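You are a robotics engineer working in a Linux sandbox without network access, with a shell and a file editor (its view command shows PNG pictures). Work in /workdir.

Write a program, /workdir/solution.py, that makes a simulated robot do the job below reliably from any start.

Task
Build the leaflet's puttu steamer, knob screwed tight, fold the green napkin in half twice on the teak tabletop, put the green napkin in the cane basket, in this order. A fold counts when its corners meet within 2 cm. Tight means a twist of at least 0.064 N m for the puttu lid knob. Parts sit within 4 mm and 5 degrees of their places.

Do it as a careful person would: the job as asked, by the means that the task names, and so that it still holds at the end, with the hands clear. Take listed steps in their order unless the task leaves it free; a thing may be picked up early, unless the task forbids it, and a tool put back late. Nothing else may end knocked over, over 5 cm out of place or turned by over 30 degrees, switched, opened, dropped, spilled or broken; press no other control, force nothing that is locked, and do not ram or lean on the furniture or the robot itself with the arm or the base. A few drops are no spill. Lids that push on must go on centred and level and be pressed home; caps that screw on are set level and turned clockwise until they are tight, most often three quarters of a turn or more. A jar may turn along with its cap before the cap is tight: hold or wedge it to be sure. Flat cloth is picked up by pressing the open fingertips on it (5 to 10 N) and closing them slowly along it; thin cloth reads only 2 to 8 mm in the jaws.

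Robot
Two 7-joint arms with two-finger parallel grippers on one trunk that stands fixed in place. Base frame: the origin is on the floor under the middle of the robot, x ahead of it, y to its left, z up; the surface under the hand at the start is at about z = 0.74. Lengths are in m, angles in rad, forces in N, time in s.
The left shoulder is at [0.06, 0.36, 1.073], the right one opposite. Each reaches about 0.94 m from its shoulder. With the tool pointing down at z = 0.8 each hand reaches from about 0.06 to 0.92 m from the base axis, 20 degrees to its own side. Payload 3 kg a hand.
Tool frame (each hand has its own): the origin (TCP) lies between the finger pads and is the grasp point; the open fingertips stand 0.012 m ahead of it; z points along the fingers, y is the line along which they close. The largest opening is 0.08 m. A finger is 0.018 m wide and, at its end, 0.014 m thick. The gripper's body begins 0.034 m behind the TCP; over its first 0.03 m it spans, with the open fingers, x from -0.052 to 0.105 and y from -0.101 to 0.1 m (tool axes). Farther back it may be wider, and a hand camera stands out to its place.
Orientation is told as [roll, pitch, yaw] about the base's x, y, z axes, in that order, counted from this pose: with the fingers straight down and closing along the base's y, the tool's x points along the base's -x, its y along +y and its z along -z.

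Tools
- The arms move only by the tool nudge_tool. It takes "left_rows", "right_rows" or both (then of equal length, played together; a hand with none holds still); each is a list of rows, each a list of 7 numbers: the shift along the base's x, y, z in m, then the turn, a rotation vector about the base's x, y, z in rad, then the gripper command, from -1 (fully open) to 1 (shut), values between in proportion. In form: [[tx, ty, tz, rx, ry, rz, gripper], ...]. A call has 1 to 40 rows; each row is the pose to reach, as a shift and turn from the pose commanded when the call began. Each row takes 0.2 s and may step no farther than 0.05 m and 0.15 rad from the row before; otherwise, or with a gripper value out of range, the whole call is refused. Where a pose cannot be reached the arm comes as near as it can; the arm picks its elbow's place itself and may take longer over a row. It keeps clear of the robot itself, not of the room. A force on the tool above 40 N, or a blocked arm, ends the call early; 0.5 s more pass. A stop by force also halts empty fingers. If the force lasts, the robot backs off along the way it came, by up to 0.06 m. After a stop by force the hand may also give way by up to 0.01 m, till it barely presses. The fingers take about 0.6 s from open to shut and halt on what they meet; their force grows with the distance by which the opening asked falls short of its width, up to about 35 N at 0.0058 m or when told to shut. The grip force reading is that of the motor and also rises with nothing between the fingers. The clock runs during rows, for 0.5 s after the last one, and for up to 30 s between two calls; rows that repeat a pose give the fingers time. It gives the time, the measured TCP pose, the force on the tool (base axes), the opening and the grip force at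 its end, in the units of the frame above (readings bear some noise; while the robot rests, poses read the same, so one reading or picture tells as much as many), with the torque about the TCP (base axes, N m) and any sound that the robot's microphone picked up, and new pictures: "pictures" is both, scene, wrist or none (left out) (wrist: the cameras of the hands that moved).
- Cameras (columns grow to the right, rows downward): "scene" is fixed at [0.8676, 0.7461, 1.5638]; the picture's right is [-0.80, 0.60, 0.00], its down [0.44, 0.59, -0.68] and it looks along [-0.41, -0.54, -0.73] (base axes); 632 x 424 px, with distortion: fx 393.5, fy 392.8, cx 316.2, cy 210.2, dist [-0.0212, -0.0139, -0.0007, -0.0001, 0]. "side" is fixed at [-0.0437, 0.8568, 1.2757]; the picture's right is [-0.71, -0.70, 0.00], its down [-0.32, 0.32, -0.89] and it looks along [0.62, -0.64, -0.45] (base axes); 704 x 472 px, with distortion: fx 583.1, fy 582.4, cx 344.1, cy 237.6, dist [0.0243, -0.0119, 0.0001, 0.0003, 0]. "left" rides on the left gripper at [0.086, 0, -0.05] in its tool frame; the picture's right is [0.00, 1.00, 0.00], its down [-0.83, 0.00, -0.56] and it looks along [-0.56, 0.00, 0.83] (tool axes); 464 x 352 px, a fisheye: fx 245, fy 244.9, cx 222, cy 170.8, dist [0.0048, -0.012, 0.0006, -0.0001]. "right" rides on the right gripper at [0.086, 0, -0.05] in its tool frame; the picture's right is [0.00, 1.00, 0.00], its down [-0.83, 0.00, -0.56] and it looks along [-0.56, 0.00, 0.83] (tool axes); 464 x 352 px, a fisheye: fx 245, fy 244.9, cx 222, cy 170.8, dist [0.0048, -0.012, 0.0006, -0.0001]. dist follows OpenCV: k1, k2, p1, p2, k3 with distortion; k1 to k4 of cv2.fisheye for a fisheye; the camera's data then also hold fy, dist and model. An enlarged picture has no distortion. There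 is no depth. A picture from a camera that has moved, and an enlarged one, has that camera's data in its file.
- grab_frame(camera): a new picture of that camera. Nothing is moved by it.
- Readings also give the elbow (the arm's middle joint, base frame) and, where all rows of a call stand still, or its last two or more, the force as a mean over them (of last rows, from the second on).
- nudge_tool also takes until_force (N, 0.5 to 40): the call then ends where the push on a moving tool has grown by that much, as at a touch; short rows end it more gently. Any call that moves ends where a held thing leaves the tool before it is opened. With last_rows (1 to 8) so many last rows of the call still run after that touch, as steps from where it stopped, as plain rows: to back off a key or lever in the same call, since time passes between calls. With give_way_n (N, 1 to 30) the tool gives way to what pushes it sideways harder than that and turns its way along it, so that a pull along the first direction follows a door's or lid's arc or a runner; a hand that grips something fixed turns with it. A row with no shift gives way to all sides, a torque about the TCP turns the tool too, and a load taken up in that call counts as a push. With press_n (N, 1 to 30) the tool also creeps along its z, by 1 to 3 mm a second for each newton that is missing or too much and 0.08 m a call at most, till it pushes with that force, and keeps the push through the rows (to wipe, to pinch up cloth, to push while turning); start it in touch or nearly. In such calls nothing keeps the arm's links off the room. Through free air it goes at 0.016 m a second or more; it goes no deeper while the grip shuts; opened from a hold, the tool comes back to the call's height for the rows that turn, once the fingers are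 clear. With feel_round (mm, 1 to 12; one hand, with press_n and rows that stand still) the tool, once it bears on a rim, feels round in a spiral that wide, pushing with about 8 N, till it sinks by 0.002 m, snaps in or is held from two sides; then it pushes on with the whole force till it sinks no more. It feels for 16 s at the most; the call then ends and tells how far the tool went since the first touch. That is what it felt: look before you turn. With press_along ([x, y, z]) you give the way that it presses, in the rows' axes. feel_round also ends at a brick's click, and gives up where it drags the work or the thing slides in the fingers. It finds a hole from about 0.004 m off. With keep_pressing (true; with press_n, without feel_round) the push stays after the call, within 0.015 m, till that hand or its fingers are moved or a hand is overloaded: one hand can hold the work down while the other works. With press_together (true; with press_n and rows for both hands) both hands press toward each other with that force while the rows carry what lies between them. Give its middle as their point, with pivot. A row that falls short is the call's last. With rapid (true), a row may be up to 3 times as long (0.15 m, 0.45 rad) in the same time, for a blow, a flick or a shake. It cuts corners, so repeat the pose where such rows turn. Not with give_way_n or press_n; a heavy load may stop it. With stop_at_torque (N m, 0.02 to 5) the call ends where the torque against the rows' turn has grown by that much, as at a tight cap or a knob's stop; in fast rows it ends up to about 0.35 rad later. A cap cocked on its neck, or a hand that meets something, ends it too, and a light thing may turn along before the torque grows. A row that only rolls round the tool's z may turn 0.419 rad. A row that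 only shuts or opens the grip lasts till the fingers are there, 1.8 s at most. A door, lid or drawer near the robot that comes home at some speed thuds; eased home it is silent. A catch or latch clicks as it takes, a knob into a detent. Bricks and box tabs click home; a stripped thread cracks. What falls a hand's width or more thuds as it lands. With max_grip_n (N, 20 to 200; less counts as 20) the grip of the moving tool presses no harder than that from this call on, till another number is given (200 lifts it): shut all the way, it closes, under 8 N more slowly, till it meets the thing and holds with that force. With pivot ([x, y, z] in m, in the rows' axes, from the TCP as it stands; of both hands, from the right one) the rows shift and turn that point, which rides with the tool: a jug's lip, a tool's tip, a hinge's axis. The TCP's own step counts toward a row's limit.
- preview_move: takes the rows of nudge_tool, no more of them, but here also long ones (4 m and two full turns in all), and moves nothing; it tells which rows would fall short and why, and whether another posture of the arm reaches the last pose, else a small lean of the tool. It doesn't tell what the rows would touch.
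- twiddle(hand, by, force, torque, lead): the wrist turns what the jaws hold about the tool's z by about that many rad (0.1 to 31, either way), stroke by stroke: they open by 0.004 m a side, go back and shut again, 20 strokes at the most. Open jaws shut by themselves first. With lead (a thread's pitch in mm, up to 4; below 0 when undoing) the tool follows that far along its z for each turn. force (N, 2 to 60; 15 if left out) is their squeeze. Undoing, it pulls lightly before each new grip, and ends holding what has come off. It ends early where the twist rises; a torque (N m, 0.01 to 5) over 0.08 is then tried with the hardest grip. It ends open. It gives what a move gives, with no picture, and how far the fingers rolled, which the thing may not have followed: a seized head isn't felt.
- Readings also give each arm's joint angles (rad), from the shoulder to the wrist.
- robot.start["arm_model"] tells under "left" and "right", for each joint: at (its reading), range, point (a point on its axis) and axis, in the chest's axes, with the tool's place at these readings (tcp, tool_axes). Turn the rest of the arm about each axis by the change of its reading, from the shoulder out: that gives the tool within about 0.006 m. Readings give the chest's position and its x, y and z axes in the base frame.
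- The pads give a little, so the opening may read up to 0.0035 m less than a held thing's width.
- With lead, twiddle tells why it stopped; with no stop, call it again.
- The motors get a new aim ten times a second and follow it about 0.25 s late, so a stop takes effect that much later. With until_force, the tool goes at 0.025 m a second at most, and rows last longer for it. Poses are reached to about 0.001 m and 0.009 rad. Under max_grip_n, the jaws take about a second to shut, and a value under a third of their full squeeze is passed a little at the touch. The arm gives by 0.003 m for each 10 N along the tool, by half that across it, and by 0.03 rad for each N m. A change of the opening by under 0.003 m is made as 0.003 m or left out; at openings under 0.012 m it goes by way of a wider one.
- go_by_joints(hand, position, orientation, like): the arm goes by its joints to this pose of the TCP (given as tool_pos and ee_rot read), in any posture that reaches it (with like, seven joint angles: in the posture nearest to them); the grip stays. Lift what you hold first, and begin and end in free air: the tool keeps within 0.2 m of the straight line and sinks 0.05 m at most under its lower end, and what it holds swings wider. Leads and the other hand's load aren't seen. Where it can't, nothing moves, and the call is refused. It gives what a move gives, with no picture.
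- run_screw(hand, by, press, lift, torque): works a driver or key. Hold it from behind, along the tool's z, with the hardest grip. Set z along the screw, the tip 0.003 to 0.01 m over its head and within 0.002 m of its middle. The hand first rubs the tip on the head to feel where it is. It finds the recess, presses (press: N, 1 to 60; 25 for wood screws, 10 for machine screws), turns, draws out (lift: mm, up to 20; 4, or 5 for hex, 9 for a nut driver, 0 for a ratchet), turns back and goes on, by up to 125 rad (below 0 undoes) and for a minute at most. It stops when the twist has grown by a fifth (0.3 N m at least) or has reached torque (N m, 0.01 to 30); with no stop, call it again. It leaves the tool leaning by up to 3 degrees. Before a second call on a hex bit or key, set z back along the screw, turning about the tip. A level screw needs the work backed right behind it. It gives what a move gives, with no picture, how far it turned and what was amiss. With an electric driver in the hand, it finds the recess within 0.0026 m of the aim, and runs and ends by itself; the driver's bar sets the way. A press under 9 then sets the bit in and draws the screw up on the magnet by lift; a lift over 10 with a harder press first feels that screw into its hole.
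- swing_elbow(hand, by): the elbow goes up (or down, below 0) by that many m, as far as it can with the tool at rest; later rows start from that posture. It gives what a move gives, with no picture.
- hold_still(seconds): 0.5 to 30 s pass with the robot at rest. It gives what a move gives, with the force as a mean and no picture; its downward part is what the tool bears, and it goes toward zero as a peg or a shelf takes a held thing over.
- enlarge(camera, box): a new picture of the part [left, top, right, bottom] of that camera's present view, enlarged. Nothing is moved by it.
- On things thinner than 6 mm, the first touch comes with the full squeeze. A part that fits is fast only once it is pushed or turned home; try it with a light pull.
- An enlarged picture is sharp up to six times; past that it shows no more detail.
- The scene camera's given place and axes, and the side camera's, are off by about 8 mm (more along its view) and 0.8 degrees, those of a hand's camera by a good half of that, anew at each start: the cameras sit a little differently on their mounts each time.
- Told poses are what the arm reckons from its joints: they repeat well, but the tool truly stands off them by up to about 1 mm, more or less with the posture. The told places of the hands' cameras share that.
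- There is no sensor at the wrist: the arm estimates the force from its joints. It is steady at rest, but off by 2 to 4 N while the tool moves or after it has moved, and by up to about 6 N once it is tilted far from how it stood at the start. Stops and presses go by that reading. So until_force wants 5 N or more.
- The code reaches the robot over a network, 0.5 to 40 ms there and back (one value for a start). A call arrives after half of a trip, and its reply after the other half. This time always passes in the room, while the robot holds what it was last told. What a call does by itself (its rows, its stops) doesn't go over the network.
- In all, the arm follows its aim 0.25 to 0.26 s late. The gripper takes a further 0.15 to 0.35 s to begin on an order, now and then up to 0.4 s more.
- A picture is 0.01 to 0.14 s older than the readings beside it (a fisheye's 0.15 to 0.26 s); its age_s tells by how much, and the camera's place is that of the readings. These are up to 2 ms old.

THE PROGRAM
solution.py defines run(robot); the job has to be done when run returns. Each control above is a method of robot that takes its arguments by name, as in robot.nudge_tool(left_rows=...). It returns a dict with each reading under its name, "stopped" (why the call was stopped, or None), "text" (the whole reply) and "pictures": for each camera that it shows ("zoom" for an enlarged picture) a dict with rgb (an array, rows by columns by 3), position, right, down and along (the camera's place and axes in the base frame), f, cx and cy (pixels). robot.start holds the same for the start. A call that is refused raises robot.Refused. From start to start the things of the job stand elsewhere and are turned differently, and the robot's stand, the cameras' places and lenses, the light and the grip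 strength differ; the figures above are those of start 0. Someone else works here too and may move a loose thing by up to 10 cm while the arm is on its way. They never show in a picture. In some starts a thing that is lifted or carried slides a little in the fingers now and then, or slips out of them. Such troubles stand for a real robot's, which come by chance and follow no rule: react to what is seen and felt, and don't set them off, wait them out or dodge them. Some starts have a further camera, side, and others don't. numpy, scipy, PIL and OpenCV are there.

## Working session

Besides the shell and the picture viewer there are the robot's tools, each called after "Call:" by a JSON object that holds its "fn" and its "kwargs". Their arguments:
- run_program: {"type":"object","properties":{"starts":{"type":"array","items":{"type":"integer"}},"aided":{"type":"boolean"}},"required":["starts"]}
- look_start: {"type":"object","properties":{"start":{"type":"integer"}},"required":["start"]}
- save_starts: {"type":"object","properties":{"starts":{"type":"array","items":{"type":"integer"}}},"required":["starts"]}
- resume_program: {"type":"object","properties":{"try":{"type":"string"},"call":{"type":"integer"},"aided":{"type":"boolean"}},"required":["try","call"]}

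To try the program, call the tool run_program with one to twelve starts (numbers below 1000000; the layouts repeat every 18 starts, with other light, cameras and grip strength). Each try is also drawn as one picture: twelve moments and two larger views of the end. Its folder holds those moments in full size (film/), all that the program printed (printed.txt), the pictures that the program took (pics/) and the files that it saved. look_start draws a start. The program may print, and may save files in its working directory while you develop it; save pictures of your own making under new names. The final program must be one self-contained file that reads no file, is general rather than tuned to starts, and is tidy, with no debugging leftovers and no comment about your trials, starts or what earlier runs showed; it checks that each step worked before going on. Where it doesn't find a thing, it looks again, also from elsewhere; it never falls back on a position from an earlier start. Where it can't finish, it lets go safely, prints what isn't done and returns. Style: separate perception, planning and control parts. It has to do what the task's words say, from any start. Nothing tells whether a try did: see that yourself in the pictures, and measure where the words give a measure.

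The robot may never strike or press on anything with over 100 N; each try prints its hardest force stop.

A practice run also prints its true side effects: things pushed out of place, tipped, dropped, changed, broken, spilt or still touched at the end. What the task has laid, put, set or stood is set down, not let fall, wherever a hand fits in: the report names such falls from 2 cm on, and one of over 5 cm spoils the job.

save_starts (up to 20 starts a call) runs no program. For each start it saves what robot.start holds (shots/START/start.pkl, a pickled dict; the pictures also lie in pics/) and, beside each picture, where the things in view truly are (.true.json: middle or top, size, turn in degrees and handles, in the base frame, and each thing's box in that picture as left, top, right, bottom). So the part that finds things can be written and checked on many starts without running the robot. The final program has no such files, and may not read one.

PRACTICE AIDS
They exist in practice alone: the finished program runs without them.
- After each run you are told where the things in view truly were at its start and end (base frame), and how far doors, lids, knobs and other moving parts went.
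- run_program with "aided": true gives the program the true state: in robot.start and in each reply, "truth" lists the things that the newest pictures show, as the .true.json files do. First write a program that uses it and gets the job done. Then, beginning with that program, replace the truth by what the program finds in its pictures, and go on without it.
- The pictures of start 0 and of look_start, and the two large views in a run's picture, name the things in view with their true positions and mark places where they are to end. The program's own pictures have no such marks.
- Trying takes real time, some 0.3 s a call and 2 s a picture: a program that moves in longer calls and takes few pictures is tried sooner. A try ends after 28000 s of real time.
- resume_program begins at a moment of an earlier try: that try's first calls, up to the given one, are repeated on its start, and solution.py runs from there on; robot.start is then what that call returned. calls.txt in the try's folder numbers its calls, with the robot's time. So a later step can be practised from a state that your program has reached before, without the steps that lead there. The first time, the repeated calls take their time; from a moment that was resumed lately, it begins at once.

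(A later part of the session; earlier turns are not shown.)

```bash
cd /workdir; cat src/66_cloth.py src/30_napkin.py
```

```text
# ---------------------------------------------------------------------------
# Control: the napkin
# ---------------------------------------------------------------------------

PINCH_FORCE, STROKING_FORCE, TAUT_FORCE = 8, 4, 5
LEAST_CLOTH, MOST_CLOTH = 0.0008, 0.006
CLOSING_DIP = 0.015
MOST_MOVES = 30


class Folder:
    """Spreads the napkin, folds it and puts it in the basket.

    It is spread by hanging it from pinches and laying it down again. The first fold is made by hanging it from
    the ends of a midline, the second by carrying one end over onto the other. `folds` holds a frame for each
    fold made, whose x the fold faces.
    """

    def __init__(self, pilot):
        self.pilot, self.rig, self.room = pilot, pilot.rig, pilot.room
        self.folds, self.shunned = [], []
        self.last_held, self.lay_count, self.stroke_rounds = None, 0, 0

    def see(self, points):
        self.view = self.pilot.look(points, 0.07, (0.52, 0.46, 0.58), (1.5, 1.35, 1.2))
        napkin = Napkin(Plan(self.view, points.min(axis=0) - 0.09, points.max(axis=0) + 0.09, TABLE + 0.002), self.room.front)
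        self.room.napkin = napkin.outline[::10]
        return napkin

    def look(self):
        """The napkin as it lies now, sought where it was last known to be and then over the whole table."""
        sightings = itertools.chain([self.room.napkin], map(rough_napkin, self.pilot.overviews()))
        for points in filter(len, sightings):
            with contextlib.suppress(StepFailed):
                for _ in range(2):
                    napkin = self.see(points)
                    if napkin.whole:
                        return napkin
                    points = self.room.napkin
        raise StepFailed("the napkin cannot be seen whole")

    def find_basket(self):
        room = self.room
        room.basket = find_basket(self.pilot.look(room.basket @ (BASKET.corners * (1.3, 1.3, 1)), 0.08, (0.52, 0.46, 0.58), (1.5, 1.35, 1.2, 1.05)))

    def approach(self, picks, opening):
        """Bring the open hands just over their pinches; two hands come in from their own sides."""
        rig, space = self.rig, self.pilot.space()
        if len(picks) == 1:
            self.pilot.park(other(*picks))
        for hand, pick in picks.items():
            aside = (vec(0, 0.06 if hand == "left" else -0.06, 0) + 0.05 * level(pick.R[:, 0])) * (len(picks) - 1)
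            options = [space.lifted(hand, pick.shifted(aside * share), height) for share in (1, 0.5, 0) for height in (0.9, 0.98, 0.85)]
            self.pilot.travel(hand, options[np.argmax(space.ease(hand, options, FULL_OPENING)[0].clip(None, 0.5))])
        rig.opening.update({hand: opening for hand in picks})
        rig.glide({hand: [pick.raised(0.06)] for hand, pick in picks.items()})

    def work_jaws(self, hands, openings, ahead, dip=0.0):
        """Take the fingers through the openings.

        The hands follow along ahead, so that the trailing fingers stay in place, and tip so as to dip the leading ones.
        """
        rig, steps = self.rig, {}
        for hand in hands:
            shares = (np.array(openings) - rig.opening[hand]) / (openings[-1] - rig.opening[hand])
            change = np.r_[ahead * (openings[-1] - rig.opening[hand]) / 2, dip * np.cross(UP, ahead)]
            steps[hand] = [(rig.pose(hand).nudged(share * change), opening) for share, opening in zip(shares, openings)]
        rig.play(steps, go_on=True)

    def pinch(self, carry):
        """Press the fingertips on the cloth and close them."""
        rig, hang, picks = self.rig, carry.hang, carry.picks
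        rig.glide({hand: [pick.raised(0.003)] for hand, pick in picks.items()}, within=0.0014, lever=0.16, speed=0.12)
        rig.bear_down(picks, PINCH_FORCE, 0.003)
        openings = np.linspace(hang.opening, 0.014, int(hang.opening / 0.009) + 3 * hang.pinned)[1:]
        self.work_jaws(picks, [*openings, 0.0, 0.0], hang.edge.R[:, 0] * hang.pinned, CLOSING_DIP)
        for _ in range(3):
            if max(map(rig.width, picks)) > MOST_CLOTH:
                rig.jaws(picks, 0.0, 0.0)
        if not self.holding(picks):
            raise StepFailed("a pinch came up empty")

    def holding(self, hands):
        return all(self.rig.width(hand) > LEAST_CLOTH for hand in hands)

    def draw_taut(self, carry):
        """Part the hands till the held edge pulls; gives the span at which it is straight but not strained."""
        rig = self.rig
        tops = {hand: path[:1] for hand, path in carry.descent(carry.widest_span()).items()}
        pulled = rig.follow(tops, speed=0.02, until_force=TAUT_FORCE)["stopped"]
        return max(carry.hang.span, norm(rig.pose("left").p - rig.pose("right").p) - 0.015 * bool(pulled))

    def smooth_out(self, hands, ahead, press):
        """Open the fingers on the cloth: the trailing ones stay in place while the leading ones stroke it out ahead."""
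        space, poses = self.pilot.space(), [self.rig.pose(hand) for hand in hands]
        widest = next((opening for opening in (0.044, 0.034) if has_way_ahead(space, poses, ahead, opening)), PARTING)
        if press:
            self.rig.bear_down(hands, STROKING_FORCE, 0.003)
        self.work_jaws(hands, [*np.arange(0.012, widest - 0.003, 0.008), widest, widest], ahead)

    def brush_out(self, hands, ahead):
        """Let go of an edge that is curled back over the cloth, and brush it out flat as far as there is room."""
        rig, space = self.rig, self.pilot.space()
        poses = [rig.pose(hand) for hand in hands]
        opening, way = next((choice for choice in ((BRUSH_OPENING, BRUSH), (PARTING, BRUSH), (PARTING, BRUSH / 2))
                             if has_way_ahead(space, poses, ahead, *choice)), (PARTING, 0.0))
        self.work_jaws(hands, [*np.arange(0.014, opening - 0.003, 0.008), opening, opening], ahead)
        rig.follow({hand: [rig.pose(hand).shifted(ahead * way)] for hand in hands}, speed=0.04)

    def lift_off(self, hands):
        """Part the fingers, if they are still shut, and take them away."""
        rig = self.rig
        if min(rig.opening[hand] for hand in hands) < PARTING:
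            rig.jaws(hands, 0.014, PARTING, PARTING)
        rig.follow({hand: [rig.pose(hand).raised(0.05)] for hand in hands}, speed=0.1)
        rig.opening.update({hand: FULL_OPENING for hand in hands})
        rig.follow({hand: [rig.pose(hand).shifted(0.04 * level(rig.pose(hand).R[:, 0]) + UP * 0.08)] for hand in hands})

    def miss(self, paths, stop):
        return max(norm(path[stop].p - self.rig.pose(hand).p) for hand, path in paths.items())

    def lower(self, carry, descent):
        """Follow the descent; where the hands cannot, they go back down the way that they came."""
        self.rig.follow(descent, speed=0.12, rest=1, go_on=True)
        if self.miss(descent, -1) > 0.02:
            trail = {hand: [carry.picks[hand].raised(0.015), *hoist, *descent[hand]] for hand, hoist in carry.hoist.items()}
            nearest = min(range(len(next(iter(trail.values())))), key=lambda stop: self.miss(trail, stop))
            self.rig.follow({hand: path[max(0, nearest - 1)::-1] for hand, path in trail.items()}, speed=0.12, go_on=True)
            raise StepFailed("the hands could not follow their way")
        if not self.holding(descent):
            raise StepFailed("the napkin slipped out of the fingers")

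    def peel(self, carry):
        """Raise a pinned edge a little; it is put down again unless the table is bare where it lay."""
        rig, hands = self.rig, list(carry.sides)
        rig.follow(carry.peel, speed=0.08, rest=1, go_on=True)
        covered = [cloth_share(self.pilot.glance(hand), spots) for hand, spots in carry.vacated.items() if len(spots) > 50]
        if not self.holding(hands) or max(covered, default=0) > 0.17:
            rig.follow(carry.hands([carry.held.raised(0.02), carry.held.raised(0.004)], carry.hang.span), speed=0.08, go_on=True)
            self.smooth_out(hands, carry.held.R[:, 0], press=False)
            raise StepFailed("a layer stayed on the table")

    def carry_out(self, carry):
        """Take the napkin up and lay it down as planned; if that fails, it is set down and let go."""
        hang, hands, hoist = carry.hang, list(carry.sides), carry.hoist
        turning_over, ahead = isinstance(carry, Turnover), carry.lay.end.R[:, 0]
        self.approach(carry.picks, hang.opening)
        try:
            self.pinch(carry)
            if hang.pinned:
                self.peel(carry)
            self.rig.follow(hoist, speed=0.1 if hang.pinned else 0.16, rest=0 if turning_over else 4, go_on=True)
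            if not turning_over:
                self.room.napkin = carry.lay.end @ hang.footprint
            is_up = self.holding(hands) and self.miss(hoist, -1) < 0.01
            self.lower(carry, carry.descent(self.draw_taut(carry) if hang.slack and is_up else hang.span))
            if turning_over or hang.flipped:
                self.brush_out(hands, -ahead if turning_over else ahead)
            else:
                self.smooth_out(hands, ahead, press=not hang.pinned)
        finally:
            self.lift_off(hands)

    def stroke(self, lines):
        """Push open what is turned over along these lines, with shut fingers that pass just over the cloth."""
        rig, hand = self.rig, LOOKER
        for line in lines:
            stroke = plan_stroke(self.pilot.space(), line, hand)
            if stroke:
                hand, (first, last) = stroke
                self.approach({hand: first}, 0.0)
                rig.glide({hand: [first.raised(0.02)]}, within=0.001)
                rig.follow({hand: [first, last, last.raised(0.03)]}, speed=0.06)
                rig.opening[hand] = FULL_OPENING
                rig.follow({hand: [last.raised(0.1)]})

    def relay(self, carry):
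        """Lay the napkin out anew; the next hang has to be another one than this."""
        if carry is None:
            self.shunned = []
            raise StepFailed("the hands have no room to take the napkin")
        self.shunned.append(carry.hang)
        self.lay_count, self.stroke_rounds = self.lay_count + 1, 0
        self.carry_out(carry)
        self.shunned, self.last_held = [replace(carry.hang, edge=carry.lay.end)], carry.lay.end

    def improve(self, napkin):
        """One move on a napkin that is not folded: spread it, open its corners or, once it is flat, fold it."""
        space, carry = self.pilot.space(), None
        if napkin.is_folded(0):
            sheet = Sheet(napkin)
            lines = stroke_lines(sheet, every_corner=sheet.gaps.max() < 0.025)
            if lines and not self.stroke_rounds:
                self.stroke_rounds += 1
                self.stroke(lines)
                return
            carry = plan_first_fold(space, sheet, FLAT_ENOUGH + 0.001 * np.clip(self.lay_count - 4, 0, 8), self.last_held)
            if carry:
                self.carry_out(carry)
                self.folds, self.shunned = [carry.lay.end], []
                return
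            carry = plan_smoothing(space, sheet, self.shunned)
        self.relay(carry or plan_spreading(space, napkin, self.shunned))

    def fold_again(self, napkin):
        carry = plan_second_fold(self.pilot.space(), napkin, self.folds[0], self.shunned)
        if carry is None:
            self.folds = []
            raise StepFailed("the hands have no room for the second fold")
        self.shunned.append(carry.hang)
        self.carry_out(carry)
        self.folds.append(carry.fold)

    def stow(self, napkin):
        carry = plan_stowing(self.pilot.space(), napkin, self.folds)
        if carry is None:
            self.folds = []
            raise StepFailed("the hands have no room to put the napkin in the basket")
        self.carry_out(carry)
        self.folds = [carry.lay.end @ carry.hang.edge.inverse() @ fold for fold in self.folds]

    def advance(self):
        """Look at the napkin and make the next move; tells whether it lies folded in the basket."""
        napkin = self.look()
        while self.folds and not napkin.is_folded(len(self.folds)):
            print(f"Fold {len(self.folds)} is not neat and has to be made again.")
            self.folds.pop()
        if len(self.folds) == 2:
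            self.find_basket()
            if self.room.in_basket(napkin.outline).all():
                return True
        (self.improve, self.fold_again, self.stow)[len(self.folds)](napkin)
        return False

    def fold_and_stow(self):
        for _ in range(MOST_MOVES):
            try:
                if self.advance():
                    return
            except StepFailed as trouble:
                print(f"Handling the napkin: {trouble}.")
        raise StepFailed("the napkin did not come to lie folded in the basket")


# ---------------------------------------------------------------------------
# Perception: the napkin
# ---------------------------------------------------------------------------

NAPKIN_SIDE = 0.36
HALF = NAPKIN_SIDE / 2
PLAID_STRIPE, PLAID_PERIOD = 0.011, 0.05
OUTLINE_STEP = 0.002
SQUARE = np.array([(1, -1), (1, 1), (-1, 1), (-1, -1)])
HEMS = HALF * np.linspace(np.roll(SQUARE, 1, axis=0), SQUARE, 6, axis=1)


@dataclass(frozen=True, eq=False)
class Tip:
    """A point of the outline that sticks out, the two edges that leave it, and how much it looks like a corner."""
    index: int
    p: np.ndarray
    edges: np.ndarray
    likeness: float

    @property
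    def may_be_corner(self):
        return self.likeness > 0.5 or self.edges[0] @ self.edges[1] > 0

    @property
    def inward(self):
        return unit(self.edges.sum(axis=0))


def is_green(plan):
    return plan.morph(plan.seen & (plan.yellowness > 0.35) & (plan.warmth < 0.3), cv2.MORPH_OPEN, 0.003)


def napkin_patch(plan):
    body = largest_patch(plan.morph(is_green(plan), cv2.MORPH_CLOSE, 0.021))
    if body.sum() * plan.step ** 2 < 0.004:
        raise StepFailed("the napkin is not in sight")
    return body


def rough_napkin(view):
    """Points round the napkin, wherever on the table the view shows it; none where it does not."""
    plan = whole_table(view)
    try:
        return plan.outline(napkin_patch(plan))[::10]
    except StepFailed:
        return np.empty((0, 3))


def cloth_share(view, points):
    """The share of these points of the teak that the view shows to be covered."""
    return np.mean(sample(view.colours[..., WARMTH], view.project(points)) < LEAST_WARMTH)


def evenly_spaced(loop, spacing):
    loop = ndimage.gaussian_filter1d(loop, 1.0, axis=0, mode="wrap")
    loop = np.r_[loop, loop[:1]]
    along = np.r_[0, np.cumsum(norm(np.diff(loop, axis=0)))]
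    return np.stack([np.interp(np.arange(0, along[-1], spacing), along, values) for values in loop.T], axis=1)


class Napkin:
    """The napkin as it lies; its outline runs anticlockwise."""

    def __init__(self, plan, front):
        self.plan = plan
        body = napkin_patch(plan)
        cloth = plan.seen & (plan.warmth < LEAST_WARMTH) & plan.morph(body, cv2.MORPH_DILATE, 0.025) & (body | (plan.grid[..., 0] > front + 0.004))
        self.mask = largest_patch(plan.morph(cloth, cv2.MORPH_OPEN, 0.003) | body)
        self.share = self.mask.sum() * plan.step ** 2 / NAPKIN_SIDE ** 2
        self.whole = not (plan.morph(self.mask, cv2.MORPH_DILATE, 0.007) & ~np.pad(plan.seen[1:-1, 1:-1], 1)).any()
        self.stripes = np.clip(1.25 - 1.5 * plan.yellowness / np.percentile(plan.yellowness[body], 65), 0, 1) * self.mask
        self.outline = evenly_spaced(plan.outline(self.mask), OUTLINE_STEP)
        self.middle = plan.grid[self.mask].mean(axis=0)
        self.tangents = unit(np.roll(self.outline, -6, axis=0) - np.roll(self.outline, 6, axis=0))

    def run(self, index, steps):
        return np.take(self.outline, index + np.asarray(steps), axis=0, mode="wrap")

    def tips(self):
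        ahead, behind = np.roll(self.outline, -12, axis=0) - self.outline, np.roll(self.outline, 12, axis=0) - self.outline
        sharpness = np.where(np.cross(ahead, behind)[:, 2] > 0, (unit(ahead) * unit(behind)).sum(axis=1), -1)
        peaks = (sharpness > -0.85) & (sharpness == ndimage.maximum_filter1d(sharpness, 17, mode="wrap"))
        return [self.tip_at(i) for i in np.flatnonzero(peaks)]

    def tip_at(self, index):
        runs = [self.run(index, way * np.arange(3, 24)) for way in (1, -1)]
        edges = np.array([unit(run[-8:].mean(axis=0) - run[:8].mean(axis=0)) for run in runs])
        first, second = (run.mean(axis=0) for run in runs)
        meeting = first + edges[0] * np.linalg.lstsq(edges.T, second - first, rcond=None)[0][0]
        point = meeting if norm(meeting - self.outline[index]) < 0.006 else self.outline[index]
        return Tip(index, point, edges, self.corner_likeness(point, edges))

    def corner_likeness(self, point, edges):
        """How well the plaid at a tip matches that of a corner which lies flat (1 at best)."""
        u, v = np.meshgrid(*[np.arange(0.003, 0.056, 0.002)] * 2)
        patch = point + u[..., None] * edges[0] + v[..., None] * edges[1]
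        stripes, inside = self.plan.at(self.stripes, patch), self.plan.at(self.mask, patch)
        best = 0.0
        for first, second in itertools.product(np.arange(0.021, 0.039, 0.002), repeat=2):
            pattern = np.maximum(np.abs(u - first) < PLAID_STRIPE / 2, np.abs(v - second) < PLAID_STRIPE / 2)
            best = max(best, np.corrcoef(pattern.ravel(), stripes.ravel() + 1e-9 * u.ravel())[0, 1])
        return best * inside.mean() * np.clip(2 - 2 * abs(edges[0] @ edges[1]) / 0.8, 0, 1)

    def hem(self):
        """For each point of the outline, whether a stripe keeps beside it as it does along a hem."""
        depths = np.arange(0.006, 0.056, 0.002)
        across = self.plan.at(self.stripes, self.outline[:, None] + depths[:, None] * np.cross(UP, self.tangents)[:, None])
        across = ndimage.median_filter(across, size=(17, 1), mode="wrap")
        likeness = np.array([across[:, np.abs(depths - margin) < 0.0035].mean(axis=1) - 2 * across[:, np.abs(depths - margin) > 0.009].mean(axis=1)
                             for margin in (0.022, 0.025, 0.032, 0.035)])
        steady = ndimage.grey_opening(likeness, size=(1, 23), mode="wrap").max(axis=0) > 0.3
        return ndimage.grey_closing(steady, size=13, mode="wrap")

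    def is_folded(self, times):
        """Whether the outline is the rectangle that so many folds leave."""
        sides = bounding_rectangle(self.outline)[1]
        expected = vec(NAPKIN_SIDE if times < 2 else HALF, NAPKIN_SIDE if times < 1 else HALF)
        return bool(self.share * NAPKIN_SIDE ** 2 > 0.88 * sides.prod() and (sides > 0.87 * expected).all() and (sides < expected + 0.02).all())

    def corners_round(self, facing):
        """The corners of a folded napkin, anticlockwise; the first two end the side that faces the x of that frame."""
        middle = bounding_rectangle(self.outline)[0]
        middle = frame(middle.p, heading(facing.R[:, 0]) + wrap(4 * (heading(middle.R[:, 0]) - heading(facing.R[:, 0]))) / 4)
        corners = []
        for signs in SQUARE:
            local = (middle.inverse() @ self.outline)[:, :2] * signs
            depths = local.max(axis=0) - local
            beside = [(depths[:, 1 - axis] > 0.008) & (depths[:, 1 - axis] < 0.045) & (depths[:, axis] < 0.06) for axis in (0, 1)]
            corners.append([*(signs * [np.percentile(local[near, axis], 75) if near.any() else local[:, axis].max() for axis, near in enumerate(beside)]), 0])
        return middle @ np.array(corners)


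class Sheet:
    """A napkin that lies about flat, measured by its plaid.

    Cloth coordinates run along the stripes from their middle crossing. `shortfall` tells, for points all round
    the hem, how much cloth is missing there because it is turned over or under.
    """

    def __init__(self, napkin):
        plan, wave = napkin.plan, 2 * np.pi / PLAID_PERIOD
        points, weights = plan.grid[napkin.mask][::11], napkin.stripes[napkin.mask][::11]
        angles = np.radians(np.arange(180))
        strength = np.abs((weights - weights.mean()) @ np.exp(1j * wave * points[:, :2] @ [np.cos(angles), np.sin(angles)]))
        self.frame = frame(napkin.middle, angles[np.argmax(strength[:90] + strength[90:])])
        self.steps = np.arange(-0.23, 0.23, 0.002)
        local = np.dstack([*np.meshgrid(self.steps, self.steps, indexing="ij"), np.zeros((len(self.steps),) * 2)])
        stripes = plan.at((napkin.stripes - 0.3).clip(0) * plan.morph(napkin.mask, cv2.MORPH_ERODE, 0.013), self.frame @ local)
        self.warp = np.zeros_like(local)
        for axis, along in enumerate(((1, 9), (9, 1))):
            phases = ndimage.gaussian_filter(ndimage.grey_opening(stripes, along) * np.exp(-1j * wave * local[..., axis]), 8, truncate=8)
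            self.warp[..., axis] = (np.angle(phases.sum()) + np.angle(phases / phases.sum())) / wave
        outline = self.frame.inverse() @ napkin.outline
        outline = (outline + self.warp_at(outline))[:, :2]
        middles = []
        for axis in (0, 1):
            reaches = vec(*(np.percentile(way * outline[way * outline[:, axis] > np.abs(outline[:, 1 - axis]), axis], 80) for way in (1, -1)))
            middles.append(min((-0.005, 0.005), key=lambda shift: np.sqrt(np.abs(reaches - (HALF + shift, HALF - shift))).sum()))
        self.centre = np.array(middles)
        self.seen = cKDTree(outline - self.centre)

    def warp_at(self, local):
        cells = np.clip(np.round((local[..., :2] - self.steps[0]) / 0.002).astype(int), 0, len(self.steps) - 1)
        return self.warp[cells[..., 0], cells[..., 1]]

    def place(self, coordinates):
        """Where the cloth with these coordinates, counted from the napkin's middle, lies or would lie if it were flat."""
        local = np.insert(self.centre + coordinates, 2, 0.0, axis=-1)
        return self.frame @ (local - self.warp_at(local - self.warp_at(local)))

    def shortfall(self, coordinates):
        return self.seen.query(coordinates)[0]

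    def lack(self, coordinates):
        """The way from the nearest point of the outline to these coordinates."""
        return coordinates - self.seen.data[self.seen.query(coordinates)[1]]

    def gaps(self):
        """The shortfalls along each of the four hems."""
        return self.shortfall(HEMS)
```

```bash
cd /workdir; cat src/60_rig.py src/62_pilot.py src/42_clearance.py
```

```text
# ---------------------------------------------------------------------------
# Control: the robot's calls
# ---------------------------------------------------------------------------

ROW_TIME = 0.2
MAX_ROWS = 40
ARM_STIFFNESS = 4500


class Rig:
    """The robot with its latest readings, moved by absolute poses."""

    def __init__(self, robot):
        self.robot = robot
        self.readings = dict(robot.start)
        chest = Pose(np.array(self.readings["chest position"]), np.array(self.readings["chest axes"]).T)
        self.arms = {hand: ArmModel(robot.start["arm_model"][hand], chest) for hand in HANDS}
        self.opening = {hand: FULL_OPENING if self.width(hand) > 0.02 else 0.0 for hand in HANDS}

    def call(self, control, **arguments):
        try:
            reply = getattr(self.robot, control)(**arguments)
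        except self.robot.Refused as refusal:
            raise StepFailed(f"{control} was refused: {refusal}") from refusal
        self.readings.update(reply)
        return reply

    def pose(self, hand):
        axes = Rotation.from_euler("xyz", self.readings[hand + "_ee_rot"]).as_matrix() @ FINGERS_DOWN
        return Pose(np.array(self.readings[hand + "_tool_pos"]), axes)

    def joints(self, hand):
        return np.array(self.readings[hand + "_joint angles"])

    def width(self, hand):
        return self.readings[hand + "_grip_width"]

    def force(self, hand):
        return np.array(self.readings[hand + "_wrist_force"])

    def torque(self, hand):
        return np.array(self.readings[hand + "_wrist_torque"])

    def wait(self, seconds):
        self.call("hold_still", seconds=seconds)

    def play(self, steps, go_on=False, **options):
        """Play {hand: [(pose, opening), ...]} and give the last reply; with go_on, a loss of what is held does not end it."""
        total, done = len(next(iter(steps.values()))), 0
        while True:
            rows = {}
            for hand, row_goals in steps.items():
                start = self.pose(hand)
                rows[hand] = np.array([np.r_[pose.p - start.p, turn_vector(pose.R @ start.R.T), 1 - 2 * opening / FULL_OPENING]
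                                       for pose, opening in row_goals[done:done + MAX_ROWS]])
                if done and norm(rows[hand][0, :3]) > 0.045:
                    return self.play({hand: [(self.pose(hand).blend(goals[done][0], 0.5), goals[done][1]), *goals[done:]]
                                      for hand, goals in steps.items()}, go_on, **options)
            turned = np.max([norm(r[:, 3:6]) for r in rows.values()], axis=0)
            count = int(np.argmax(turned > 2.8)) or len(turned)
            reply = self.call("nudge_tool", **{hand + "_rows": r[:count].tolist() for hand, r in rows.items()}, **options)
            lost = go_on and re.search(r"row (\d+).*left the tool", reply["stopped"] or "")
            done += int(lost[1]) if lost else count
            for hand, row_goals in steps.items():
                self.opening[hand] = row_goals[done - 1][1]
            if lost:
                reply["stopped"] = None
            if done == total or reply["stopped"] or "out of reach" in reply["text"]:
                return reply

    def follow(self, paths, speed=0.2, spin=0.6, rest=0, **options):
        """Take the hands through their waypoints {hand: [pose, ...]} together."""
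        steps = {hand: [] for hand in paths}
        legs = {hand: list(itertools.pairwise([self.pose(hand), *path])) for hand, path in paths.items()}
        for leg in zip(*legs.values()):
            seconds = max(max(norm(b.p - a.p) / speed, norm(turn_vector(b.R @ a.R.T)) / spin) for a, b in leg)
            count = max(1, int(np.ceil(seconds / ROW_TIME - 0.1)))
            for hand, (a, b) in zip(paths, leg):
                steps[hand] += [(a.blend(b, (i + 1) / count), self.opening[hand]) for i in range(count)]
        return self.play({hand: rows + rows[-1:] * rest for hand, rows in steps.items()}, **options)

    def glide(self, paths, within=0.003, lever=0.06, **options):
        """As follow, but the hands have to arrive; a small miss is corrected. A miss in angle counts with the lever."""
        for _ in range(3):
            reply = self.follow(paths, **options)
            paths = {hand: path[-1:] for hand, path in paths.items()}
            miss = max(max(norm(self.pose(hand).p - goal.p), lever * norm(turn_vector(self.pose(hand).R @ goal.R.T)))
                       for hand, (goal,) in paths.items())
            if reply["stopped"] or miss < within or "out of reach" in reply["text"]:
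                break
        if reply["stopped"] or miss > 0.006:
            raise StepFailed(f"a hand did not get to its place ({reply['stopped'] or 'out of reach'})")

    def move(self, hand, *path, **options):
        return self.glide({hand: path}, **options)

    def swing(self, hand, pose):
        """Go to a pose in free air, by the joints where the arm has to change its posture."""
        joints, margin = (x[0] for x in self.arms[hand].solve([pose]))
        if margin < 0:
            raise StepFailed(f"the {hand} hand cannot reach {np.round(pose.p, 2)}")
        angles = Rotation.from_matrix(pose.R @ FINGERS_DOWN).as_euler("xyz")
        self.call("go_by_joints", hand=hand, position=pose.p.tolist(), orientation=angles.tolist(), like=joints.tolist())

    def bear_down(self, hands, force, gap):
        """Press the fingertips, which stand over a surface by about the gap, on it with about that force."""
        unloaded = {hand: self.force(hand)[2] for hand in hands}
        for step in range(4):
            missing = {hand: force - self.force(hand)[2] + idle for hand, idle in unloaded.items()}
            if max(map(abs, missing.values())) < 0.35 * force:
                return
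            depths = {hand: np.clip(missing[hand] / ARM_STIFFNESS, -0.002, 0.002) + gap * (step == 0) for hand in hands}
            self.play({hand: [(self.pose(hand).raised(-depth), self.opening[hand])] for hand, depth in depths.items()}, go_on=True)

    def jaws(self, hands, *openings, **options):
        """Take the fingers of the hands through the openings."""
        return self.play({hand: [(self.pose(hand), opening) for opening in openings] for hand in hands}, go_on=True, **options)


# ---------------------------------------------------------------------------
# Control: moving about the room and looking
# ---------------------------------------------------------------------------

class Pilot:
    """Takes the hands from place to place and keeps the picture of the room."""

    def __init__(self, robot):
        self.rig, self.room, self.mount = Rig(robot), Room(), Mount()

    def space(self, without=()):
        return Space(self.rig.arms, self.room, without)

    def travel(self, hand, goal):
        """Go to the goal, straight if it is near and the way is free, else over everything and down on it from above."""
        rig, space = self.rig, self.space()
        if space.is_short_way(hand, rig.pose(hand), goal, rig.joints(hand)):
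            rig.move(hand, goal, spin=0.7)
            return
        up, over = space.route(hand, rig.pose(hand), goal, rig.opening[hand])
        if norm(up.p - rig.pose(hand).p) > 0.005:
            rig.follow({hand: [up]})
        try:
            rig.swing(hand, over)
        except StepFailed:
            rig.swing(hand, space.parked(hand))
            rig.swing(hand, over)
        if norm(goal.p - rig.pose(hand).p) > 0.004:
            rig.move(hand, goal)

    def park(self, hand):
        place = self.space().parked(hand)
        if norm(self.rig.pose(hand).p - place.p) > 0.05:
            self.travel(hand, place)

    def lens(self):
        return self.rig.call("grab_frame", camera=LOOKER)["pictures"][LOOKER]

    def glance(self, hand):
        """The whole picture of a hand's camera; that of the hand which does not look about is taken to show mostly teak."""
        rig = self.rig
        view = View(rig.call("grab_frame", camera=hand)["pictures"][hand], rig.pose(hand), rig.width(hand), self.mount)
        if hand != LOOKER:
            view.mount = Mount(cast=colour_cast(view))
        return view

    def picture(self, points, margin):
        """A picture from the looking hand, enlarged round the points."""
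        rig = self.rig
        tool, opening = rig.pose(LOOKER), rig.width(LOOKER)
        pixels = vec(self.lens["cx"], self.lens["cy"]) + self.lens["f"] * sight_angles(tool, points)
        border = self.lens["f"] * margin / norm(points.mean(axis=0) - tool @ CAMERA_MOUNT)
        box = np.array([pixels.min(axis=0) - border, pixels.max(axis=0) + border]).clip(0, self.lens["rgb"].shape[1::-1])
        return View(rig.call("enlarge", camera=LOOKER, box=box.astype(int).ravel().tolist())["pictures"]["zoom"], tool, opening, self.mount)

    def look(self, points, margin, distances, elevations, yaws=ALL_ROUND):
        self.park(other(LOOKER))
        self.travel(LOOKER, plan_look(self.space(), self.rig.joints(LOOKER), points, distances, elevations, yaws))
        self.rig.wait(0.5)
        return self.picture(points, margin)

    def look_round(self, points, margin, distances, elevations, count):
        """Pictures of the points from so many sides, as far apart as can be reached, so that the camera's errors cancel."""
        views = [self.look(points, margin, distances, elevations)]
        for apart in (2.9, 2.3, 1.5, 1.5, 1.0)[2 * (count > 2):]:
            taken = np.array([heading(points.mean(axis=0) - view.told.p) for view in views])
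            if len(views) < count:
                with contextlib.suppress(StepFailed):
                    views.append(self.look(points, margin, distances, elevations, ALL_ROUND[np.abs(wrap(ALL_ROUND[:, None] - taken)).min(axis=1) > apart]))
        return views

    def overviews(self):
        """Pictures of the whole table from high up."""
        self.park(other(LOOKER))
        for side in (0.2, 0.35, 0.05):
            self.travel(LOOKER, viewpoint(vec(0.56, side, TABLE), 0.58, np.pi, 1.5, 0.1))
            self.rig.wait(0.5)
            yield self.glance(LOOKER)

    def overlook(self):
        """Find the table and its furniture in one picture, and give that picture."""
        for view in self.overviews():
            try:
                self.mount.cast = colour_cast(view)
                vars(self.room).update(vars(find_room(view)))
                return view
            except StepFailed as trouble:
                print(f"Looking over the table: {trouble}.")
        raise StepFailed("the table with the board and the basket cannot be made out")

    def survey(self):
        """Find everything, and with the board as a gauge the true place of the hand's camera."""
        room, overview = self.room, self.overlook()
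        views = self.look_round(room.board @ (BOARD.corners * (1.15, 1.5, 1)), 0.02, (0.42, 0.38, 0.46), (1.2, 1.35, 1.05), 3)
        board = fit({BOARD: room.board}, [overview, *views], (0.012, 0.008, 0.005, 0.003, 0.002, 0.0015), mount=self.mount)[BOARD]
        vars(room).update(vars(find_room(overview)), board=board, napkin=rough_napkin(overview))
        for part in (POT, LID, NOZZLE, CUP, SIEVE, KNOB):
            pose = find_part(part, views, room)
            if pose is not None:
                room.parts[part] = pose
        room.parts = fit({BOARD: board, **room.parts}, [overview, *views], FINE, mount=self.mount)
        room.board = room.parts.pop(BOARD)
        for part in PARTS:
            if part not in room.parts:
                room.parts[part] = self.search(part)

    def search(self, part):
        """Look for a part ever farther from where it was last seen."""
        room = self.room
        first = room.parts[part].p if part in room.parts else room.board.p
        middles = [first, *sorted((vec(room.front + 0.24, y, TABLE) for y in np.arange(-0.2, room.ends[1] - 0.1, 0.25)), key=lambda p: norm(p - first))]
        for middle, size in zip(middles, [0.15] + [0.24] * len(middles)):
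            pose = find_part(part, self.look_round(middle + ring(size, 0, 8), 0.02, (0.38, 0.43, 0.33), (1.2, 1.35, 1.05), 2), room)
            if pose is not None:
                return pose
        raise StepFailed(f"the {part.name} is nowhere to be seen")

    def inspect(self, part, pose):
        """The part's pose as seen from close by, or None if it is not there."""
        middle = np.array([pose @ (UP * part.height / 2)])
        margin = 0.03 + (0.09 if part.handle else max(part.radius, part.height / 2))
        distances = 0.16 + part.height / 2 + vec(0, 0.03, 0.07, 0.12)
        views = self.look_round(middle, margin, distances, (1.15, 1.0, 1.3), 2)
        pose = find_part(part, views, self.room)
        if part is not KNOB or pose is None:
            return pose
        if right_way_up(pose, views) is None:
            yaws = heading(pose.axis) + np.add.outer((0, np.pi), (0, -0.25, 0.25, -0.45, 0.45)).ravel()
            views.append(self.look(middle, margin, distances, (0.65, 0.8), yaws))
            pose = refine(part, pose, views)[0]
        return right_way_up(pose, views) or pose

    def locate(self, part):
        """Find the part, wherever it is now, and note its pose."""
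        for attempt in range(3):
            if attempt or part not in self.room.parts:
                self.room.parts[part] = self.search(part)
            pose = self.inspect(part, self.room.parts[part])
            if pose is not None:
                self.room.parts[part] = pose
                return pose
        raise StepFailed(f"the {part.name} cannot be made out")


# ---------------------------------------------------------------------------
# Planning: room for the hand and the arm
# ---------------------------------------------------------------------------

ARM_BALLS = 8


def hand_boxes(opening):
    """The gripper as boxes (low corner, high corner) in the tool frame; the four of the fingers come first."""
    half = opening / 2
    boxes = []
    for side in (-1, 1):
        boxes.append([(-0.009, side * half, -0.008), (0.009, side * (half + 0.014), FINGERTIP)])
        boxes.append([(-0.011, side * half, -0.034), (0.011, side * (half + 0.027), -0.008)])
    boxes += [[(-0.03, -0.102, -0.11), (0.03, 0.102, -0.034)], [(-0.053, -0.04, -0.11), (0.107, 0.04, -0.034)],
              [(-0.06, -0.06, -0.25), (0.06, 0.06, -0.11)]]
    return np.sort(np.array(boxes), axis=1)


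def hand_clearance(poses, boxes, points, most=0.03):
    """For each pose, the least distance from the boxes to the points."""
    room = np.full(len(poses), most)
    middles, halves = boxes.mean(axis=1).astype(np.float32), (np.diff(boxes, axis=1)[:, 0] / 2).astype(np.float32)
    for i, pose in enumerate(poses):
        local = ((points - pose.p) @ pose.R).astype(np.float32)
        local = local[((local > boxes[:, 0].min(axis=0) - most) & (local < boxes[:, 1].max(axis=0) + most)).all(axis=1)]
        if len(local):
            outside = np.abs(local[:, None] - middles) - halves
            room[i] = min(most, (norm(np.maximum(outside, 0)) + np.minimum(outside.max(axis=2), 0)).min())
    return room


def arm_balls(arm, joints):
    """The arm from the elbow to the fingers as balls, the hand's last: centres for each row of joint angles, and radii."""
    p, R, points, axes = arm.forward(joints)
    elbow, wrist, side = points[:, 3], points[:, 4], axes[:, 5]
    balls = [(wrist + share * (elbow - wrist) + offset * side, radius) for share, offset, radius in (
        (1.0, 0.0, 0.075), (0.75, 0.0, 0.075), (0.5, 0.02, 0.062), (0.25, 0.05, 0.062), (0.0, 0.065, 0.062), (0.0, -0.025, 0.062))]
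    balls += [(p + R @ vec(*place), radius) for *place, radius in (
        (0, 0, -0.24, 0.055), (0, 0, -0.18, 0.055), (0, 0.035, -0.125, 0.05), (0, -0.035, -0.125, 0.05),
        (0, 0, -0.07, 0.038), (0, 0.07, -0.07, 0.038), (0, -0.07, -0.07, 0.038), (0.086, 0, -0.055, 0.026),
        (0, 0.03, -0.012, 0.022), (0, -0.03, -0.012, 0.022))]
    return np.stack([centre for centre, _ in balls], axis=1), np.array([radius for _, radius in balls])


def gap_between(first, second):
    """The least gap between two sets of balls, row by row."""
    (a, a_radii), (b, b_radii) = first, second
    return (norm(a[:, :, None] - b[:, None]) - a_radii[:, None] - b_radii).min(axis=(1, 2))


class Space:
    """Judges hand poses by their ease: 1 where there is room to spare, below 0 where the pose cannot be taken."""

    def __init__(self, arms, room, without=()):
        self.arms, self.room = arms, room
        self.points = room.obstacles(without)
        self.tree = cKDTree(self.points)

    def parked(self, hand):
        return Pose(vec(0.4, 0.55, 1.13) if hand == "left" else vec(0.38, self.room.ends[0] + 0.18, 1.05), pointing_down())

    def hand_room(self, poses, opening, most=0.03):
        boxes = hand_boxes(opening)
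        corners = np.array([corner for box in boxes[4:] for corner in itertools.product(*box.T)])
        corners = np.array([pose @ corners for pose in poses])
        to_room = np.minimum(corners[..., 2] - self.room.floor(corners), self.room.to_walls(corners) - 0.02).min(axis=1)
        return np.minimum(hand_clearance(poses, boxes, self.points, most), to_room)

    def arm_room(self, hand, joints):
        centres, radii = arm_balls(self.arms[hand], joints)
        to_things = np.minimum(self.tree.query(centres, distance_upper_bound=0.15)[0], centres[..., 2] - TABLE)
        return (np.minimum(self.room.to_walls(centres), to_things) - radii)[:, :ARM_BALLS].min(axis=1)

    def ease(self, hand, poses, opening, berth=0.012):
        """The ease of each pose, and the joint angles for it."""
        joints, margin = self.arms[hand].solve(poses)
        ease = np.minimum((margin - 0.02) / 0.15, self.arm_room(hand, joints) / 0.03).clip(None, 1)
        open_ones = np.flatnonzero(ease > 0)
        if len(open_ones):
            room = self.hand_room([poses[i] for i in open_ones], opening, berth + 0.002)
            ease[open_ones] = np.minimum(ease[open_ones], (room - 0.002) / berth)
        return ease, joints

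    def mutual_ease(self, joints, least_gap=-0.002):
        """The ease that the two arms leave each other, for rows of joint angles {hand: rows}."""
        return ((gap_between(*(arm_balls(self.arms[hand], joints[hand]) for hand in HANDS)) - least_gap) / 0.03).clip(None, 1)

    def lone_ease(self, hand, poses, opening, berth=0.012):
        """As ease, while the other hand is parked."""
        ease, joints = self.ease(hand, poses, opening, berth)
        idle = self.arms[other(hand)].solve([self.parked(other(hand))])[0]
        return np.minimum(ease, self.mutual_ease({hand: joints, other(hand): idle}, 0.012)), joints

    def path_ease(self, paths, opening):
        """The least ease along the paths {hand: poses}, which are to be followed without a change of posture."""
        solved = {hand: (self.ease if len(paths) == 2 else self.lone_ease)(hand, path, opening) for hand, path in paths.items()}
        joints = {hand: rows for hand, (_, rows) in solved.items()}
        if max(np.abs(np.diff(rows, axis=0)).max() for rows in joints.values()) > 1.5:
            return -1.0
        return min([ease.min() for ease, _ in solved.values()] + ([self.mutual_ease(joints).min()] if len(paths) == 2 else []))

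    def relaxed(self, hand, pose, least_lean=0.0):
        """The pose leaned so that the wrist is within easy reach and before the shelf; the higher the hand, the more it may lean."""
        shoulder = self.arms[hand].shoulder
        outward = level(pose.p - shoulder)
        wrist = shoulder + unit(outward) * np.clip(norm(outward), 0.36, 0.7 - 0.35 * max(0.0, pose.p[2] - 1.0))
        if pose.p[2] > SHELF_UNDERSIDE - 0.42:
            wrist[0] = min(wrist[0], self.room.front + SHELF_SETBACK - 0.14)
        lean = level(pose.p - wrist) / 0.22
        most = np.clip(4 * (pose.p[2] - TABLE - 0.04), least_lean, 0.8)
        return pose.nudged(np.r_[0, 0, 0, np.cross(unit(lean), UP) * min(norm(lean), most)])

    def lifted(self, hand, pose, height):
        """The pose raised to at least that height, and kept off the shoulder, where the arm could not fold enough."""
        rise = max(0.0, height - pose.p[2])
        outward = level(pose.p - 0.2 * pose.axis - self.arms[hand].shoulder)
        return pose.shifted(UP * rise + unit(outward) * np.clip(0.33 - norm(outward), 0, rise / 2))

    def is_short_way(self, hand, start, goal, joints):
        """Whether the hand can go straight to a near goal with room to spare, and the arm's posture has not strayed."""
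        if norm(goal.p - start.p) > 0.2 or norm(turn_vector(goal.R @ start.R.T)) > 2.2:
            return False
        ease, angles = self.lone_ease(hand, [start.blend(goal, share) for share in np.linspace(0, 1, 12)], FULL_OPENING, 0.02)
        return ease[1:-1].min() > 0.5 and np.abs(np.diff(np.r_[[joints], angles], axis=0)).max() < 0.4

    def route(self, hand, start, goal, opening):
        """The lowest poses over start and goal between which the arm can swing by its joints."""
        arm, routes = self.arms[hand], []
        for height in np.arange(0.88, 1.2, 0.06):
            ends = [self.lifted(hand, pose, height) for pose in (start, goal)]
            joints, margins = arm.solve(ends)
            between = np.linspace(*joints, 14)[1:-1]
            poses = [Pose(p, R) for p, R in zip(*arm.forward(between)[:2])]
            room = min(self.arm_room(hand, between).min(), self.hand_room(poses, opening, 0.05).min())
            routes.append((min(room, 0.04) - (margins[1] < 0) - 0.5 * (margins[0] < 0), ends))
            if routes[-1][0] >= 0.04:
                break
        return max(routes, key=lambda route: route[0])[1]


# ---------------------------------------------------------------------------
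# Planning: where to look from
# ---------------------------------------------------------------------------

LOOKER = "left"
ALL_ROUND = np.arange(24) * np.pi / 12


def viewpoint(point, distance, yaw, elevation, above_axis=0.2):
    """The tool pose from which the hand camera sees the point a little above its axis, clear of the fingers."""
    R = turn(UP * yaw) @ turn(vec(0, elevation - np.pi / 2 + CAMERA_SLANT - above_axis, 0)) @ FINGERS_DOWN
    sight = vec(-np.sin(CAMERA_SLANT - above_axis), 0, np.cos(CAMERA_SLANT - above_axis))
    return Pose(point - R @ (distance * sight + CAMERA_MOUNT), R)


def sight_angles(tool, points):
    """The angles (to the right, downward) at which the hand camera sees the points."""
    local = (tool.inverse() @ points - CAMERA_MOUNT) @ turn(vec(0, -CAMERA_SLANT, 0))
    off_axis = np.arctan2(norm(local[:, :2]), local[:, 2])
    return unit(local[:, 1::-1] * (1, -1)) * off_axis[:, None]


def share_in_sight(tool, points):
    right, down = sight_angles(tool, points).T
    return np.mean((np.abs(right) < 0.85) & (down > -0.67) & (down < 0.28))


def plan_look(space, joints, points, distances, elevations, yaws):
    """The easiest pose from which the looking hand sees the points; joints are its present angles."""
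    middle = (points.min(axis=0) + points.max(axis=0)) / 2
    options = list(itertools.product(enumerate(distances), enumerate(elevations), yaws))
    poses = [viewpoint(middle, distance, yaw, elevation) for (_, distance), (_, elevation), yaw in options]
    if not poses:
        raise StepFailed("there is no side left from which to look")
    ease, angles = space.lone_ease(LOOKER, poses, FULL_OPENING, 0.025)
    ranks = np.array([first + second for (first, _), (second, _), _ in options])
    shown = np.array([share_in_sight(pose, points) for pose in poses])
    score = np.where(ease > 0, np.minimum(ease, 0.7) + 3 * shown - 0.1 * ranks - 0.03 * np.abs(angles - joints).max(axis=1), -np.inf)
    if not np.isfinite(score.max()):
        raise StepFailed(f"there is no place from which to look at {np.round(middle, 2)}")
    return poses[np.argmax(score)]
```

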